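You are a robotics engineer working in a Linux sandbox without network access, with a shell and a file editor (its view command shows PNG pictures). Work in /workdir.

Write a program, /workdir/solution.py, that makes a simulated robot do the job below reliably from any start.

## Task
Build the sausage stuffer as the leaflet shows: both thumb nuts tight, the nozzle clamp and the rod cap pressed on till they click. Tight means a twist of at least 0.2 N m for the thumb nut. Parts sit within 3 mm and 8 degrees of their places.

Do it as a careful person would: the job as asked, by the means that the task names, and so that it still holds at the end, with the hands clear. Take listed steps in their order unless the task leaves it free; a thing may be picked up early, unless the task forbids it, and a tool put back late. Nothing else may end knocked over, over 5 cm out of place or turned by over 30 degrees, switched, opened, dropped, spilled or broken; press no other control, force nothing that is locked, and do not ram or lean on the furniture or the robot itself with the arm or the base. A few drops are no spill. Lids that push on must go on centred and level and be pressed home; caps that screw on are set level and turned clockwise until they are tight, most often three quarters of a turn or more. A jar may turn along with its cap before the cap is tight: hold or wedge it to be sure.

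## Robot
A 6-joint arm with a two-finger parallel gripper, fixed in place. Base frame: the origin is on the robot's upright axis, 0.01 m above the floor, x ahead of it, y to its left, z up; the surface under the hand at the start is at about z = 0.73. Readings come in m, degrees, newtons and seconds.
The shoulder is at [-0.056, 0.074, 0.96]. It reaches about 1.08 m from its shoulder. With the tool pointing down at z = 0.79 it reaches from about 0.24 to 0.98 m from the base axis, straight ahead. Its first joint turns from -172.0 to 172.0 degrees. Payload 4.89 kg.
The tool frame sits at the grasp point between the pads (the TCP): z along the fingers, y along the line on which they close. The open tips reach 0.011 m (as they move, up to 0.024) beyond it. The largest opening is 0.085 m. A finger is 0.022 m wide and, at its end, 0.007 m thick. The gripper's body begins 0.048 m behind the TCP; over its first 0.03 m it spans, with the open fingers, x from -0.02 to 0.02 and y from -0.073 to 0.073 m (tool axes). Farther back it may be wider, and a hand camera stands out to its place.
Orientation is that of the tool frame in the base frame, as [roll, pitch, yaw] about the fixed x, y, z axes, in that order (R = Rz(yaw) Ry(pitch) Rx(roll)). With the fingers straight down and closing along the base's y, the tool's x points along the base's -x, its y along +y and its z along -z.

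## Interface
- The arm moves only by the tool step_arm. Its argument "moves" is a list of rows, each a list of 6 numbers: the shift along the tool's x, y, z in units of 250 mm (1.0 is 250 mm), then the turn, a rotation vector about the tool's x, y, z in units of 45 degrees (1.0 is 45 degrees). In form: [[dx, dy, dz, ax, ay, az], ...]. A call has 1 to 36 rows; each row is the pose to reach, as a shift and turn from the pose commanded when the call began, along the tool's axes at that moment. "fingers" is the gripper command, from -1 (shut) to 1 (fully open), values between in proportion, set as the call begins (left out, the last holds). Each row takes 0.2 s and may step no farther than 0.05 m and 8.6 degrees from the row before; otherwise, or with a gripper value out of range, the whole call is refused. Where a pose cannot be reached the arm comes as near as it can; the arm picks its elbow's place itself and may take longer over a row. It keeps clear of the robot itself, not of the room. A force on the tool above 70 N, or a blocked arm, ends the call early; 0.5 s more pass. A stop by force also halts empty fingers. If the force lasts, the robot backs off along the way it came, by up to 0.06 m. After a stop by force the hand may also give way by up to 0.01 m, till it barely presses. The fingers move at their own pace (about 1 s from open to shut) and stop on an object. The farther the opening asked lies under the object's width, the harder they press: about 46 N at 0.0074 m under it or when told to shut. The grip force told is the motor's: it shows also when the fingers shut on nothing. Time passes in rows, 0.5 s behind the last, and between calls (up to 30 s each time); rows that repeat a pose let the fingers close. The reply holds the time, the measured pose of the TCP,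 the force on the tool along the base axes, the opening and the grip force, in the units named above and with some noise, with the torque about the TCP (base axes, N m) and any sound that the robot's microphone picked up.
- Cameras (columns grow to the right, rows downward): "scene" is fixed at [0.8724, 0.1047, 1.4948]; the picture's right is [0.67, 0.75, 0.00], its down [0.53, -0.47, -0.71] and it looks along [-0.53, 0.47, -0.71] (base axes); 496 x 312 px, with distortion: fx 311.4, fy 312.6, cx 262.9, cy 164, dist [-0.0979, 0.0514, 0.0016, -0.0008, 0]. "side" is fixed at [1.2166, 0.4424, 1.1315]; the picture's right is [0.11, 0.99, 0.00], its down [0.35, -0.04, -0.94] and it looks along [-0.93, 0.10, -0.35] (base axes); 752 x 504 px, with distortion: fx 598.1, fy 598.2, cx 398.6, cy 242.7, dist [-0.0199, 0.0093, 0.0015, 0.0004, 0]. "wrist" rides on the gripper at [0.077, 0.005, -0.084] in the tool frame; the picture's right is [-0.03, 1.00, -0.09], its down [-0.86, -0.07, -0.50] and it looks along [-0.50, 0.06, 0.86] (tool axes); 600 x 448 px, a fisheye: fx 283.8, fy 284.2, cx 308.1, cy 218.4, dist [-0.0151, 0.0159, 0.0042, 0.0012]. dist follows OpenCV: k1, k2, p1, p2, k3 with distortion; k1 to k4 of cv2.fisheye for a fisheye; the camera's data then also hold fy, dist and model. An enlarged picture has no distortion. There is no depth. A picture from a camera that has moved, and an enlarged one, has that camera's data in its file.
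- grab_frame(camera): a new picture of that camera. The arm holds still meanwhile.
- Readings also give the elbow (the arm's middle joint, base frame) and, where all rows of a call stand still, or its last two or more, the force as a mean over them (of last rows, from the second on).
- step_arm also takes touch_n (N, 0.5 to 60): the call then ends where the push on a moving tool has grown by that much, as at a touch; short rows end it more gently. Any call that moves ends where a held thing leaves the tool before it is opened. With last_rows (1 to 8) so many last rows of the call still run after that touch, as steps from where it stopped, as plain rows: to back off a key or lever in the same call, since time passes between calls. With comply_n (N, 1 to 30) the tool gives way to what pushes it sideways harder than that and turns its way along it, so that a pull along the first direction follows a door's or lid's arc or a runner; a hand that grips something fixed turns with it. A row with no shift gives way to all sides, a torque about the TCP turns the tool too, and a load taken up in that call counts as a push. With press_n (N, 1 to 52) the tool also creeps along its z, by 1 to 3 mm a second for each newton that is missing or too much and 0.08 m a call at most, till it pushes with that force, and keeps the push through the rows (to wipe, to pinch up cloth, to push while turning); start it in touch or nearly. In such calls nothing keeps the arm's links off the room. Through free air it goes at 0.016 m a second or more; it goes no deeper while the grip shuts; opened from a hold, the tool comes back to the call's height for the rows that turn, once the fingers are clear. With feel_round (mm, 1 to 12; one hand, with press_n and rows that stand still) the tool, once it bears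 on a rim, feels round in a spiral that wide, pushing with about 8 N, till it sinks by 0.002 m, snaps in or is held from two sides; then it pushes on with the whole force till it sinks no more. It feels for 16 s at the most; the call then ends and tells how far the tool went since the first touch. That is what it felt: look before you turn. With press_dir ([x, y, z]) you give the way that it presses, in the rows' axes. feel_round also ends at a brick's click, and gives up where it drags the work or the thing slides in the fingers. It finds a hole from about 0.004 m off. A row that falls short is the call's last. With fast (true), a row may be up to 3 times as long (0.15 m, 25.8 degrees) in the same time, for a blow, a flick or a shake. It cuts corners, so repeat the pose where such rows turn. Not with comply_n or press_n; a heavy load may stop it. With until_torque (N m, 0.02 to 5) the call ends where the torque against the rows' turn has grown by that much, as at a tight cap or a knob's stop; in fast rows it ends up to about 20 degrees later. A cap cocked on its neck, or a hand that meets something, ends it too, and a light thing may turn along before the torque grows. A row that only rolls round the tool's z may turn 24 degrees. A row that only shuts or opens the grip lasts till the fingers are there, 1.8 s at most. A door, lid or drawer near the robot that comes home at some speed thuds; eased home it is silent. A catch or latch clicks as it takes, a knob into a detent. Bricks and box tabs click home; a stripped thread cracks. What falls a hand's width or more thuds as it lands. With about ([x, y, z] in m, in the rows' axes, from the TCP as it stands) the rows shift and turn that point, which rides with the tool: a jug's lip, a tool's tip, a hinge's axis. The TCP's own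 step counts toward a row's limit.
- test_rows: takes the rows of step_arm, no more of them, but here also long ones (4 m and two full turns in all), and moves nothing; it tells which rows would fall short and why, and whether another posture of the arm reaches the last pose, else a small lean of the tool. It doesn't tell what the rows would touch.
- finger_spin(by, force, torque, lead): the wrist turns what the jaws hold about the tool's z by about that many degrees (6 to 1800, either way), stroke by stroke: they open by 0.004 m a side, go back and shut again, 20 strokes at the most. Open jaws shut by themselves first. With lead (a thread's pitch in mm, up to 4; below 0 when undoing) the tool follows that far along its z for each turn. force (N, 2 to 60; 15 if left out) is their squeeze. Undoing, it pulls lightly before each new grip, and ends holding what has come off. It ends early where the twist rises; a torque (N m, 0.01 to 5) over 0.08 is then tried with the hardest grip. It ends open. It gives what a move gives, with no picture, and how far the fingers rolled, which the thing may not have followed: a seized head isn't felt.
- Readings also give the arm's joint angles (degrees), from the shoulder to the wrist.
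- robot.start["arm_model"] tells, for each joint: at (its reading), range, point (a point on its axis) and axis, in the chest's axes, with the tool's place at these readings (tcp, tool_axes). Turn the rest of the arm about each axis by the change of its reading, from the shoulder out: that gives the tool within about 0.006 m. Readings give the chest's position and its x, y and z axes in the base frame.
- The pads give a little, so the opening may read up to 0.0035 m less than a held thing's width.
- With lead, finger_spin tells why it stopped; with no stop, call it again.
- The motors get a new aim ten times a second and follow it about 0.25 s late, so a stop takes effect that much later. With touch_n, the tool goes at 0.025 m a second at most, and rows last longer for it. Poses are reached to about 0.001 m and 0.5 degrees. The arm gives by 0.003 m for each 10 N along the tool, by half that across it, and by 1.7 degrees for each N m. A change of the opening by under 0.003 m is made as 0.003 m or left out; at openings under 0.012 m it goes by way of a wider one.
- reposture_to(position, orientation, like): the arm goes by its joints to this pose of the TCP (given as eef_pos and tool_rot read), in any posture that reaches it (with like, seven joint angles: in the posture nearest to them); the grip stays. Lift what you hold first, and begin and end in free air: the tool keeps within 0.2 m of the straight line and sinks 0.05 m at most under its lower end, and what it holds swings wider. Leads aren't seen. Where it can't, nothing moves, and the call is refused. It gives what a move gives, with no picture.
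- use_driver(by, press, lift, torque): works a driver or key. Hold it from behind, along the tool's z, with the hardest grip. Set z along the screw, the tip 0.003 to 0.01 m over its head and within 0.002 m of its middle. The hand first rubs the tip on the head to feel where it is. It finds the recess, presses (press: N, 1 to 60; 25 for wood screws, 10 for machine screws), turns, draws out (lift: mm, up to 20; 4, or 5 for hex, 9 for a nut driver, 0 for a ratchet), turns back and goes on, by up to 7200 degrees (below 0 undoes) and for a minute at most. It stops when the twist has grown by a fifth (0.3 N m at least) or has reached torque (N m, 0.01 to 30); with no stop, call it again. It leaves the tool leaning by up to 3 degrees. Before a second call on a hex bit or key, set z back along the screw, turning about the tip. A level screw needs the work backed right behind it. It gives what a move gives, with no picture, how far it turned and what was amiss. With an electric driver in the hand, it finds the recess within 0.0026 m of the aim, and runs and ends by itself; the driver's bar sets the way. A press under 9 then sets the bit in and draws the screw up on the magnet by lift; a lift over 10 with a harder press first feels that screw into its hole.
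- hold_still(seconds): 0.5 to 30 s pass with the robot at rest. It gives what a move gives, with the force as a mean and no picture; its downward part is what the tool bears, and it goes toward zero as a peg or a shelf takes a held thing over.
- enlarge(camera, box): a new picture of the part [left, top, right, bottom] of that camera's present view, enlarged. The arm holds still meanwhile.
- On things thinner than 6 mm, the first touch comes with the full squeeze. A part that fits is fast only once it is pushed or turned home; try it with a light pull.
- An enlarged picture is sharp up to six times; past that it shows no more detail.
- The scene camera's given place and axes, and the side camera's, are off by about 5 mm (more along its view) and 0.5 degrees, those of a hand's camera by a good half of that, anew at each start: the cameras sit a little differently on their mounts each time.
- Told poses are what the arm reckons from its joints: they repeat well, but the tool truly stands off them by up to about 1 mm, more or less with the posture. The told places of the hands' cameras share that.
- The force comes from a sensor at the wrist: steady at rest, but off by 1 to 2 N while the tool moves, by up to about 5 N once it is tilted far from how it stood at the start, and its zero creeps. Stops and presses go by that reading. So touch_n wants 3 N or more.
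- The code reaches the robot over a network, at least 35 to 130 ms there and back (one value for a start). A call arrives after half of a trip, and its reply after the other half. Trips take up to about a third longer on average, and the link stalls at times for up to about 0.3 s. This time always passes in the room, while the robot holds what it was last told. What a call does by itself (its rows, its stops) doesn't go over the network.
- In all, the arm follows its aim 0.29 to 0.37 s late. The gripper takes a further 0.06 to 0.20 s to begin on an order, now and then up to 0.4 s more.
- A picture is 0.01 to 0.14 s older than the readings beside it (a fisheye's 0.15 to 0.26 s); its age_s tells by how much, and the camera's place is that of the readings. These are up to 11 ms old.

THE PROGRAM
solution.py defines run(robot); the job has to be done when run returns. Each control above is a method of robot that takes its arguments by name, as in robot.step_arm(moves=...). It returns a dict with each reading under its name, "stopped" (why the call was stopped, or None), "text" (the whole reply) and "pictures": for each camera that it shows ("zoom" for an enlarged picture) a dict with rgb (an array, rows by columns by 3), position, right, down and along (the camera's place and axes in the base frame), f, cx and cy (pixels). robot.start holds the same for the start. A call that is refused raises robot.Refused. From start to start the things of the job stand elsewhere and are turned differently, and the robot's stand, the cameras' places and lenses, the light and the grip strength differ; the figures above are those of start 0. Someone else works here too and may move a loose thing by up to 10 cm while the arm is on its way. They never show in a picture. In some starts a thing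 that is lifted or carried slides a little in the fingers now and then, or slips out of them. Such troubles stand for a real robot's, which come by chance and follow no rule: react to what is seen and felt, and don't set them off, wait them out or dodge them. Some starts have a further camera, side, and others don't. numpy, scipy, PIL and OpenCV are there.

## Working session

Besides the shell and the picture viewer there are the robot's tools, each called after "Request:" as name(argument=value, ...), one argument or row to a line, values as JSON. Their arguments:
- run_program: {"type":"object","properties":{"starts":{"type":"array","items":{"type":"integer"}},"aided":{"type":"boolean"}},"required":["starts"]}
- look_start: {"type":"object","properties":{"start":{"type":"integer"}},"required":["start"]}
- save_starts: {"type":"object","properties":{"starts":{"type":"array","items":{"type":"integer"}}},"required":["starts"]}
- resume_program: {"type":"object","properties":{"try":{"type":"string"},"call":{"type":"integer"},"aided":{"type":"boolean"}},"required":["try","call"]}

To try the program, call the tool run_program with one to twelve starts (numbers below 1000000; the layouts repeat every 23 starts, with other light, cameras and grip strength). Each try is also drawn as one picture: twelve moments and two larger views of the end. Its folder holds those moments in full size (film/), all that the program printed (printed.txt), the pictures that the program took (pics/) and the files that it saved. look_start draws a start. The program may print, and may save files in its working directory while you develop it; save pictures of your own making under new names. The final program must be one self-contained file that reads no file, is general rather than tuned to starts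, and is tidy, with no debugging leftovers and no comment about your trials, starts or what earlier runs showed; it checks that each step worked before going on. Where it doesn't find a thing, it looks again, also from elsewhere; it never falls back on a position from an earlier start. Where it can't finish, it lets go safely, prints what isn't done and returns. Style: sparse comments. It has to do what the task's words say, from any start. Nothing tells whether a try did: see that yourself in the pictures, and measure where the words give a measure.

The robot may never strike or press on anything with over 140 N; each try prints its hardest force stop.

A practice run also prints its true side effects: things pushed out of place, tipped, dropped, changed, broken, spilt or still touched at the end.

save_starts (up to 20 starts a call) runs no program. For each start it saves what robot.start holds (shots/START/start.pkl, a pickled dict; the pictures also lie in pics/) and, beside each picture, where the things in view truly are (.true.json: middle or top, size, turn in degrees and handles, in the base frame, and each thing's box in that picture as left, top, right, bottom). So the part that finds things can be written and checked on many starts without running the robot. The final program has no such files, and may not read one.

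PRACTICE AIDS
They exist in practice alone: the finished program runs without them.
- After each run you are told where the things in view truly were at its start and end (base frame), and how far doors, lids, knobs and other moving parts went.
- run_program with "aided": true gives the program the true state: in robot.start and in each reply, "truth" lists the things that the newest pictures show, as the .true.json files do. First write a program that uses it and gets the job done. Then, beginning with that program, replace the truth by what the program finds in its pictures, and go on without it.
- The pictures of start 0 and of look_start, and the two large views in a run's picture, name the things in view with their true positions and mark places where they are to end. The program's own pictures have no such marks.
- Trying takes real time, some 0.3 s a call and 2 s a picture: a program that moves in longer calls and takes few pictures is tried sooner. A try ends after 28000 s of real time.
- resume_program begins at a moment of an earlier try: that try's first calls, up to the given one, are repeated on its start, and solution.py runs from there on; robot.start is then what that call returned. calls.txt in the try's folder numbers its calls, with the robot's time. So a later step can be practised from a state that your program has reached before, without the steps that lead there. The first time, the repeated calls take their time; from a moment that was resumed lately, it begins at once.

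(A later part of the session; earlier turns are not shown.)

```bash
cd /workdir && ls && wc -l src/*
```

```text
a1.txt
a2.txt
ba.py
basefit.pkl
build.py
cal0.pkl
cal1.pkl
cal2.pkl
cal3.pkl
cal4.pkl
cal5.pkl
cal6.pkl
cal7.pkl
dev.py
ed.py
ex_base.py
inj.py
lg.py
ln
m_base.py
m_parts.py
mc1.txt
mc2.txt
mont.py
mount0.pkl
parts0.pkl
parts1.pkl
parts2.pkl
parts3.pkl
parts4.pkl
parts5.pkl
parts6.pkl
parts7.pkl
pics
resume.py
runs
shots
sl
slips.py
solution.py
src
src_016
src_017
src_018
start0
t.py
t2.py
t_cal.py
t_cal2.py
t_cal3.py
t_drop.py
t_mock.py
t_plan.py
t_s2.py
t_s3.py
t_search.py
t_x.py
tr.py
truth.py
v
views0.pkl
x_dev.py
x_exp.py
x_fault.py
x_state.py
x_survey.py
x_try.py
  327 src/10_geometry.py
   92 src/20_kit.py
  277 src/30_vision.py
  187 src/35_scene.py
  211 src/40_arm.py
  235 src/50_plan.py
  551 src/60_build.py
 1880 total
```

```bash
cd /workdir && cat src/60_build.py
```

```text
# ---------------------------------------------------------------- looking

class Lookout:
    """Carries the hand's camera about and keeps the scene up to date."""

    def __init__(self, robot):
        self.robot, self.arm = robot, Arm(robot)
        self.scene = self.load = None

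    def travel(self, goal, rest=0):
        self.arm.go(Room(self.arm, self.scene).route(goal, self.load), rest)

    def vantage(self, target, yaw, tilt, distance, side=0):
        R = pointing(yaw, tilt)
        return Pose(target - R @ (distance * turn(X, side) @ turn(Y, -15) @ Z + self.arm.camera.p), R)

    def stand(self, poses):
        """Goes to the first of the poses that is free and in reach, if there is one."""
        room = Room(self.arm, self.scene)
        for pose in poses:
            if (pose and Posture(self.arm, pose).margin >= 2 and room.is_clear(pose, None, 20)
                    and min(room.gaps(pose, OPEN)) > 15):
                self.travel(pose, rest=5)
                return True
        return False

    def red_spots(self):
        """Places where the fixed cameras see the most red, as the base is."""
        cells = grid(1100, 10) + (self.arm.origin[2] - 205) * Z
        red = 0
        for name in {"scene", "side"} & set(self.robot.start["pictures"]):
            view = View(self.robot.start["pictures"][name])
            uv = view.project(cells).reshape(221, 221, 2)
            r, g, b = np.moveaxis(view.sample(uv), -1, 0)
            red = red + cv2.blur(ramp((r - np.maximum(g, b)) / (r + 15), 0.35, 0.75) * view.inside(uv), (15, 15))
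        red = (red - cv2.blur(red, (35, 35))).ravel() * (np.abs(norm(cells[:, :2], axis=1) - 680) < 330)
        for _ in range(5):
            spot = cells[red.argmax()]
            red[norm(cells - spot, axis=1) < 170] = -1
            yield spot

    def find_base(self):
        """Finds the base's pose and size, and the camera's true seat."""
        arm = self.arm
        for turned, spot in product((0, -60), list(self.red_spots())):
            goal = arm.reachable(self.vantage(spot, heading(spot - arm.origin) + turned, 0, 400))
            start = arm.aim + max(goal.p[2] - arm.aim.p[2], 0) * Z
            arm.go(rows_along([arm.aim, start]) + rows_along([start, *arm.sweep(start, goal), goal]), rest=5)
            views = [arm.picture(spot, 200)]
            base = spot_base(views, spot)
            if support(base, views) < 0.4:
                continue
            self.scene = Scene(base)
            views += self.circle()
            base, mount = measure_base(base, views)
            if support(base, views) > 0.5:
                self.scene = Scene(base)
                arm.mount, arm.white = mount, self.scene.white(views)
                return
        raise Missing("the base was not found")

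    def circle(self):
        """Pictures of the base from all round."""
        arm, base = self.arm, self.scene.base
        target = base.world([0, -20, 50])
        bearing, views = heading(target - arm.origin), []
        for yaw, tilt, distance in ((-100, 0, 330), (-30, 25, 300), (20, 15, 500), (60, 30, 310), (110, 20, 420),
                                    (150, 0, 310)):
            if self.stand(arm.reachable(self.vantage(target, bearing + yaw, tilt, distance + more)) for more in (0, 50)):
                views += [arm.picture(target, 145), arm.picture(base.world([0, -35, 50]), 62)]
        return [view for view in views if view]

    def follow_base(self):
        """Measures the base anew, since its board is loose; tells whether it has been pushed."""
        old, views = self.scene.base, self.circle()
        others, shifts = self.scene.bodies(old), grid(100, 4)
        guesses = [fit(old + shift, views, (5, 4, 3, 2, 1.5, 1, 0.7, 0.5), others, shift=(6, 6, 0), tilt=0)
                   for shift in (0, shifts[scan(old, views, shifts, 4).argmax()])]
        self.scene.follow(max(guesses + [old], key=lambda base: support(base, views, others)))
        return max(old.pose.gap(self.scene.base.pose)) > 0.7

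    def survey(self, turned):
        """Pictures of the whole work place from several stands."""
        arm, base = self.arm, self.scene.base
        patches = base.world(list(product((-350, -130, 90, 310, 500), (-150, 70), [10])))
        views = []
        for target in base.world([(-300, -140, 0), (-360, 150, 0), (-200, 50, 0), (-90, -130, 0), (100, -150, 0),
                                  (200, 20, 0), (330, -20, 0), (310, -160, 0)]):
            yaw = heading(target - arm.origin) + turned
            poses = [self.vantage(target, yaw, tilt, 420) for tilt in (0, -15, 15, 30)]
            if self.stand(poses + [arm.reachable(poses[0], 3)]):
                eye = arm.pose @ arm.camera
                views += [arm.picture(patch, 165) for patch in patches
                          if angle(patch - eye.p, -Z) < 48 and norm(patch - target) < 225]
        return [view for view in views if view]

    def take_stock(self):
        """Finds the loose parts anew; if some are lacking, from other sides and on the stuffer itself too."""
        scene = self.scene
        centre = scene.base.world([0, -40, 0])
        for effort, turned in enumerate((0, 70, -70, 130)):
            views = self.survey(turned) + (self.circle() if effort else [])
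            old, scene.loose, scores = scene.loose, [], {}
            for part in old:
                score, seen = scene.refine(part, views, scene.bodies(), (2, 1, 0.7, 0.5))
                scene.loose += [seen] * int(score > 0.45)
            areas = [(620, [0], 3 + effort), (180, range(0, 170, 7), 2 + effort)]
            for (radius, levels, depth), shape in product(areas[:1 + effort], SHAPES.values()):
                if scene.lacking(shape):
                    scores |= scene.search(shape, scene.lacking(shape), views, scene.tiles(centre, radius), levels, depth=depth)
            for part in [part for part, score in scores.items() if score < 0.5]:
                self.inspect(part)
            if not any(map(scene.lacking, SHAPES.values())):
                return

    def close_up(self, body, margin=10.0):
        return self.arm.picture(body.middle, body.extent + margin)

    def another_look(self, body, views, margin=14.0):
        """Adds a close-up from a new direction in which little hides the body."""
        arm, others, options = self.arm, self.scene.bodies(body), []
        facing_now = heading(arm.aim.R[:, 1]) - 90
        P = body.rims(body.shape.extent / 2)
        for yaw, tilt, side in product((0, 50, -50, 100, -100, 180), (-15, 5, 35), (-20, 20)):
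            poses = [self.vantage(body.middle, facing_now + yaw, tilt, body.extent + far, side) for far in (200, 270, 350)]
            eye = poses[0] @ arm.camera.p
            if all(angle(eye - body.middle, view.pose.p - body.middle) > 28 for view in views):
                share = hidden(P + 2 * unit(eye - P), eye, others).mean()
                options += [(6 * share + abs(yaw) / 100 + abs(tilt + 5) / 60 + 0.6 * k, pose) for k, pose in enumerate(poses)]
        if self.stand(pose for _, pose in sorted(options, key=lambda pair: pair[0])):
            return [view for view in views + [self.close_up(body, margin)] if view]
        return views

    def inspect(self, part):
        """Measures a loose part from close by; None if it is not there."""
        scene = self.scene
        views = self.another_look(part, self.another_look(part, []))
        scene.loose.remove(part)
        others = scene.bodies()
        score, seen = scene.refine(part, views, others)
        if score < 0.55:
            scene.search(part.shape, 1, views, [part.middle], least=score)
            seen = scene.loose.pop() if len(scene.bodies()) > len(others) else seen
        if support(seen, views, others) < (0.3 if part.shape.limp else 0.45):
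            scene.doubted.append(part)
            return None
        seen += np.clip(-scene.hover(seen, others), 0, 1.5) * Z
        scene.loose.append(seen)
        return seen

    def find(self, goal):
        """A loose part of the kind that belongs at a goal."""
        for attempt in range(4):
            if attempt:
                self.take_stock()
            parts = [part for part in self.scene.loose if part.shape is goal.shape]
            if attempt and not parts:
                break
            part = parts and self.inspect(min(parts, key=lambda part: norm(part.middle - goal.middle)))
            if part:
                return part
        raise Missing("a part is nowhere to be seen")

    def base_offset(self, *screens):
        """By how much the base seems shifted from the arm's present posture."""
        base, others = self.scene.base, self.scene.bodies(self.scene.base) + list(screens)
        views = [view for view in [self.arm.picture(base.world([0, -20, 50]), 125)] if view]
        seen = fit(base, views, (2.5, 2, 1.5, 1, 0.7, 0.5), others, shift=1, tilt=0, yaw=0)
        return np.clip(seen.middle - base.middle, -2, 2) * (support(seen, views, others) > 0.4)

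    def look_over(self, gate):
        """The next part as it is seen at or above its place; None if it is not there."""
        goal, others = self.scene.goal, self.scene.bodies()
        views = [view for view in [self.close_up(goal + 3 * Z)] if view]
        for more in (True, True, True, False):
            guesses = []
            for height in np.arange(0, gate + 4, 2.5):
                guesses.append(fit(goal + height * Z, views, (2, 1.5, 1, 1, 0.7, 0.5), others, shift=1, tilt=3, yaw=2))
                if support(guesses[-1], views, others) > 0.55 and is_centred(guesses[-1], goal):
                    return guesses[-1]
            if more:
                views = self.another_look(goal, views, min(gate, 30) + 5)
        seen = max((fit(guess, views, others=others, shift=2, tilt=6) for guess in guesses),
                   key=lambda body: merit(body, views, others))
        return seen if support(seen, views, others) > 0.4 else None


def is_centred(body, goal):
    return norm((body.middle - goal.middle)[:2]) < 2.6 and angle(body.pose.axis, goal.pose.axis) < 5


def is_seated(body, goal):
    return is_centred(body, goal) and abs((body.middle - goal.middle)[2]) < 2.2


def upright(body, goal):
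    """The pose nearest to a body's own in which it looks as it does at the goal."""
    return Pose(goal.p, swing(body.pose.axis, goal.axis) @ body.pose.R) if body.shape.round else goal


# ---------------------------------------------------------------- the job

class Builder(Lookout):
    def __init__(self, robot):
        super().__init__(robot)
        self.failed_grips, self.is_tight, self.adrift = [], False, False

    @property
    def held(self):
        return self.load.moved(self.arm.pose @ self.load.pose)

    def height(self, goal):
        return self.held.pose.p[2] - goal.p[2]

    def take(self, part, plan):
        arm, scene = self.arm, self.scene
        tool = plan.part.pose @ plan.grasp.tool
        back = plan.part.pose.R @ plan.grasp.back
        if not back.any():
            depth = min(part.top - (tool @ arm.hand(round(plan.opening)).corners)[:, 2].min(), 60) + 12
            back = depth * unit(Z - tool.R[2, 1] * tool.R[:, 1])
        arm.grip(plan.opening, 1)
        self.travel(tool + back, rest=5)
        views, others = [view for view in [self.close_up(part)] if view], scene.bodies(part)
        seen = fit(part, views, (2, 1.5, 1, 0.7, 0.5), others, shift=(1, 1, 0.05), tilt=0, yaw=0)
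        self.failed_grips.append(tool)
        if any(view.sees(part.rims(), others).mean() > 0.3 for view in views):
            if support(seen, views, others) < 0.25:
                raise Trouble("the part is no longer where it was")
            tool += np.clip(seen.middle - part.middle, -1.5, 1.5)
        if not arm.feel(tool, 5) and not arm.feel(tool, 2) and arm.pose.gap(tool)[0] > 1.5:
            raise Trouble("the hand touched something on its way down")
        if plan.grasp.bite < 4:
            arm.feel(tool + -3 * Z, 1, 3)
        arm.grip(plan.grasp.width - part.shape.squeeze, 4)
        give = part.shape.squeeze if part.shape.squeeze < OPEN else 3
        if not arm.is_holding or not -2.3 < plan.grasp.width - arm.width < give + 0.7:
            arm.grip(max(plan.opening, arm.width + 4))
            raise Trouble("the fingers missed the part")
        scene.loose.remove(part)
        self.adrift = True
        self.load = part.moved(arm.pose.inv @ tool @ plan.grasp.tool.inv)
        lifted = arm.aim + 20 * Z
        if not arm.feel(lifted, 5, 15) and not arm.feel(lifted, 3, 15):
            self.let_go(20)
            raise Trouble("the part does not come up")
        self.failed_grips.pop()

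    def see_load(self):
        """Measures how the part sits in the fingers."""
        arm, held = self.arm, self.held
        if not arm.is_holding:
            raise Trouble("the part slipped out of the fingers")
        view, others = self.close_up(held, 14), self.scene.bodies()
        if held.shape.limp or not view:
            return
        pads, y = arm.pose @ [0, 0, tip_depth(arm.width) - 8], arm.pose.R[:, 1]
        best = (-1, None)
        for roll, slide in product((0, 7, -7, 15, -15, 25, -25), (0, 3, 6, 10, 15, -4, -8)):
            guess = held.moved(held.pose.turned(turn(y, roll), pads)) + -slide * Z
            seen = fit(guess, [view], (3, 2, 1.5, 1, 1, 0.7, 0.5, 0.4), others, shift=1, tilt=3, yaw=1)
            score = support(seen, [view], others) - 0.002 * (abs(roll) + abs(slide))
            best = max(best, (score, seen), key=lambda pair: pair[0])
            if best[0] > 0.62:
                break
        if best[0] < 0.35:
            raise Trouble("the part is not seen well in the hand")
        self.load = best[1].moved(view.tool.inv @ best[1].pose)

    def bring(self, goal, goals, rise, drop):
        """Carries the held part to above a goal pose, or to another if the hand no longer fits there."""
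        arm, room = self.arm, Room(self.arm, self.scene)
        for _ in range(3):
            self.travel((goal + rise * Z) @ self.load.pose.inv, rest=5)
            self.see_load()
            goal, grasp = upright(self.held, goal), Grasp(self.load.pose.inv, arm.width)
            tips, rest = room.gaps(goal @ grasp.tool + drop * Z, arm.width + 6)
            if tips > -1.2 and rest > 1 and room.strain(goal @ grasp.tool) < np.inf:
                arm.move(goal @ grasp.tool + rise * Z, 8)
                return goal
            goal = room.best_place([pose + (drop + 1) * Z for pose in goals], grasp, 6, rise)
            if goal is None:
                break
            goal += -(drop + 1) * Z
        raise Trouble("the part sits badly in the fingers")

    def line_up(self, goal, height):
        """Brings the held part to a height straight above its goal."""
        arm = self.arm
        for _ in range(3):
            arm.feel(upright(self.held, goal + height * Z) @ self.load.pose.inv, 5)
            arm.move(arm.aim, rest=3)
            self.see_load()
            tool = upright(self.held, goal + height * Z) @ self.load.pose.inv
            if max(tool.gap(arm.aim)) < 1.5:
                break
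        arm.feel(tool, 3)

    def sink(self, goal, gate, drop, force):
        """Lowers the held part until it touches, or is to be dropped; tells whether it has come down far enough."""
        arm = self.arm
        stages = [(drop, 2)] if drop > gate else [(gate - 3, 2), (min(gate - 3, drop + 4), 5), (-3.5, 2)]
        for _ in range(6):
            before = self.height(goal)
            for height, stride in stages:
                if height < self.height(goal) - 1 and not arm.feel(arm.aim + (height - self.height(goal)) * Z, stride, force):
                    break
            if self.height(goal) < drop + 3.2:
                return True
            if self.height(goal) > before - 1.5:
                break
        return False

    def insert(self, goal, gate, drop, firm):
        """Lowers the held part into its place; where it catches, feels round or tries a little to the side."""
        arm = self.arm
        for x, y in ((0, 0), (0, -1.1), (0, 1.1), (1.1, 0), (-1.1, 0), (0, -2.2), (0, 2.2)):
            self.line_up(goal + self.scene.base.pose.R @ [x, y, 0], max(gate, drop) + 5)
            for spiral in (3, 4, 0) if firm else (0,):
                if self.sink(goal, gate, drop, 7 if firm else 4.5):
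                    return
                if spiral:
                    arm.press(10, feel_round=spiral)
                    arm.press(2)
        raise Trouble("the part does not go in")

    def let_go(self, rise=30):
        arm = self.arm
        self.load = None
        arm.grip(arm.width + 8)
        arm.move(arm.aim + 10 * Z, 5)
        arm.move(arm.reachable(arm.aim + rise * Z) or arm.aim, 25, rest=5)

    def resting_poses(self, part, spot, tilt):
        """Poses in which a part touches the board at a spot, with its axis at `tilt` from upright."""
        poses = []
        for yaw in range(0, 1 if part.shape.round and tilt % 180 == 0 else 360, 45):
            body = part.moved(Pose(R=turn(Z, yaw) @ turn(X, tilt)))
            poses += twins(body + (spot - [*body.middle[:2], body.foot]), 15 if tilt % 180 == 0 else 90, True)
        return poses

    def set_down(self, pose):
        arm = self.arm
        self.travel((pose + 25 * Z) @ self.load.pose.inv, rest=3)
        arm.feel(arm.aim + -30 * Z, 3, 4)
        self.scene.loose.append(self.load.moved(pose))
        self.adrift = False
        self.let_go()

    def restage(self, part):
        """Sets a part down where it is easier to take, as nearly as it is to be fitted; tells whether it could."""
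        room = Room(self.arm, self.scene, part)
        wanted = next(angle(step.place.axis, Z) for step in STEPS if SHAPES[step.name] is part.shape)
        tipping = np.degrees(np.arctan2(part.size[1] / 2, part.scale * part.shape.skin(3.0)[0][:, 2].mean()))
        tilts = (0, tipping - 12, 90, 180) if tipping > 53 else (0, 90, 180)
        for tilt in sorted(tilts, key=lambda tilt: abs(tilt - wanted)):
            better = abs(tilt - wanted) < abs(min(angle(pose.axis, Z) for pose in twins(part, 360, True)) - wanted) - 15
            for spot in room.free_spots(part.extent if tilt % 180 else part.size[0] / 2):
                if better or norm((spot - part.middle)[:2]) > 30:
                    plan = room.plan(part, self.resting_poses(part, spot + 2 * Z, tilt), 30, avoid=self.failed_grips)
                    if plan:
                        self.take(part, plan)
                        self.set_down(self.bring(plan.goal, [plan.goal], 30, 3))
                        return True
        return False

    def make_way(self, part, goal, planner):
        """Moves what hinders a plan: another part, else the part itself, else one that hems it in."""
        others = [other for other in self.scene.loose if other is not part]

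        def nearness(*bodies):
            return lambda other: min(norm((other.middle - body.middle)[:2]) for body in bodies) - other.top

        near = sorted(others, key=nearness(part, goal))[:5]
        hinders = (other for k, other in enumerate(near) if planner(part, *near[:k + 1]))
        for other in chain(islice(hinders, 1), [part], sorted(others, key=nearness(part))[:2]):
            if other in self.scene.loose:
                seen = part if other is part else self.inspect(other)
                if not seen:
                    return self.take_stock()
                if self.restage(seen):
                    return None
        raise Trouble("there is no way to take the part")

    def free_hand(self):
        """Lifts the hand clear, and sets down what it still holds."""
        arm = self.arm
        arm.step([arm.aim] * 3)
        if not arm.is_holding:
            self.load = None
        elif not self.load:
            arm.grip(arm.width + 12)
        arm.feel(arm.reachable(arm.aim + 30 * Z) or arm.aim, 5, 25)
        arm.move(arm.aim, rest=4)
        if self.load:
            room, grasp = Room(arm, self.scene), Grasp(self.load.pose.inv, arm.width)
            for lift, tilt, spot in product((2, 12), (0, 90, 180), list(room.free_spots(self.load.size[0] / 2))):
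                pose = room.best_place(self.resting_poses(self.load, spot + lift * Z, tilt), grasp, 8, 30)
                if pose:
                    return self.set_down(pose)

    def place(self, step):
        """Takes a part and sets it on its place."""
        arm, scene, goal = self.arm, self.scene, self.scene.goal
        gate, drop, rise = step.gate * scene.scale, step.drop * scene.scale, scene.rise(goal) + 24
        goals = twins(goal, 15, True)

        def planner(part, *gone):
            return Room(arm, scene, part, *gone).plan(part, [pose + drop * Z for pose in goals], rise, self.failed_grips)

        for _ in range(4):
            part = self.find(goal)
            plan = planner(part)
            if plan:
                break
            self.make_way(part, goal, planner)
        else:
            raise Trouble("there is no way to bring the part to its place")
        self.take(part, plan)
        arm.heard, self.is_tight = "", False
        pose = self.bring(plan.goal + -drop * Z, goals, rise, drop)
        pose += self.base_offset(self.held)
        if rise > gate + 45:
            self.line_up(pose, rise - 19)
        self.insert(pose, gate, drop, step.firm)
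        self.let_go()

    def touch_down(self, point, height, tilts):
        """Lowers the shut fingertips onto a point from a height above it; tells whether there was room."""
        arm = self.arm
        tool = Room(arm, self.scene).poke(point + 2 * Z, tilts)
        if tool:
            self.travel(tool + (height + 60) * Z)
            arm.grip(0)
            arm.move(tool + height * Z, 20, rest=3)
            arm.feel(tool + -5 * Z, 2)
        return tool is not None

    def press_home(self, part):
        """Presses on a part harder and harder until its catch is heard."""
        arm = self.arm
        if self.touch_down(part.world(part.shape.size[2] * Z), 8, [0]):
            for force in (12, 25, 38, 52, 52):
                if not arm.has_clicked:
                    arm.press(force, 8)
            if not arm.has_clicked:
                arm.step([arm.aim + -3 * Z] * 3)
            arm.press(2)
            arm.move(arm.aim + 45 * Z, 10)
            arm.grip(50, 5)

    def tamp(self, goal, gate):
        """Pats a rubber ring down all round."""
        arm, (bore, height) = self.arm, goal.shape.solids[0].plain[-1]
        for yaw in range(0, 360, 45):
            self.touch_down(goal.world(turn(Z, yaw) @ [bore + 8, 0, height]), gate + 5, (0, 30, -30, 50, -50))
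            arm.move(arm.aim + 20 * Z, 10, rest=5)

    def screw(self, nut):
        """Turns a nut that sits on its thread until it is tight; one that has jammed on its way is undone first."""
        arm, room, width = self.arm, Room(self.arm, self.scene), nut.size[0]
        grasp = Grasp(Pose((nut.size[2] - 9 + tip_depth(width)) * Z, pointing(0)), width)
        poses = room.ranked(twins(nut.moved(Pose(nut.middle - nut.size[2] / 2 * Z)), 15), grasp, 40)
        if not poses:
            raise Trouble("the nut is out of reach")
        tool = poses[0][1] @ grasp.tool
        arm.grip(width + 12, 1)
        self.travel(tool + 20 * Z, rest=3)
        arm.move(tool, 5, rest=3)
        if self.is_tight:
            arm.twirl(by=-720, force=15, torque=2 * TIGHT, lead=-PITCH)
        for _ in range(6):
            why = arm.twirl(by=1800, force=15, torque=TIGHT, lead=PITCH)
            if why:
                break
        self.is_tight = "torque asked" in why
        self.let_go()
        self.follow_base()

    def finish(self, step, laid):
        """Checks a part that has left the hand and makes it fast; tells whether the step is done."""
        scene = self.scene
        for look in range(4):
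            seen = self.look_over(step.gate)
            if laid and not (seen and is_centred(seen, scene.goal)) and self.follow_base():
                seen = self.look_over(step.gate)
            is_fast = {"click": self.arm.has_clicked, "screw": self.is_tight}.get(step.action, True)
            if seen and is_seated(seen, scene.goal) and is_fast:
                return True
            engaged = look < 3 and seen and is_centred(seen, scene.goal)
            if engaged and step.action == "click":
                self.press_home(seen)
            elif engaged and step.action == "screw":
                self.screw(seen)
            elif look == 0 and laid and step.action == "tamp":
                self.tamp(scene.goal, step.gate)
            else:
                break
        if seen:
            scene.loose.append(seen)
        else:
            self.take_stock()
        return False

    def fit_part(self, step):
        self.failed_grips = []
        for attempt in range(12):
            try:
                if attempt:
                    self.free_hand()
                    self.follow_base()
                laid = not self.adrift
                if laid:
                    self.place(step)
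                done = self.finish(step, laid)
                self.adrift = False
                if done:
                    return self.scene.fitted.append(self.scene.goal)
            except Trouble as trouble:
                print(f"{step.name}: {trouble}; trying again")
        raise Missing(f"the {step.name} could not be fitted")

    def build(self):
        self.find_base()
        self.take_stock()
        for step in STEPS:
            self.fit_part(step)

    def withdraw(self):
        """Sets down what is still held, and takes the open hand clear of the work."""
        arm = self.arm
        try:
            self.free_hand()
            arm.feel(arm.reachable(arm.aim + max(self.scene.base.top + 130 - arm.aim.p[2], 0) * Z) or arm.aim, 20, 25)
        except Trouble as trouble:
            print(f"Withdrawing: {trouble}")
        arm.grip(OPEN)


def run(robot):
    builder = Builder(robot)
    try:
        builder.build()
        print("The sausage stuffer is built.")
    except (Trouble, Missing) as reason:
        done = len(builder.scene.fitted) if builder.scene else 0
        print(f"Stopped: {reason}. Not fitted: {', '.join(step.name for step in STEPS[done:])}.")
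    if builder.scene:
        builder.withdraw()
```

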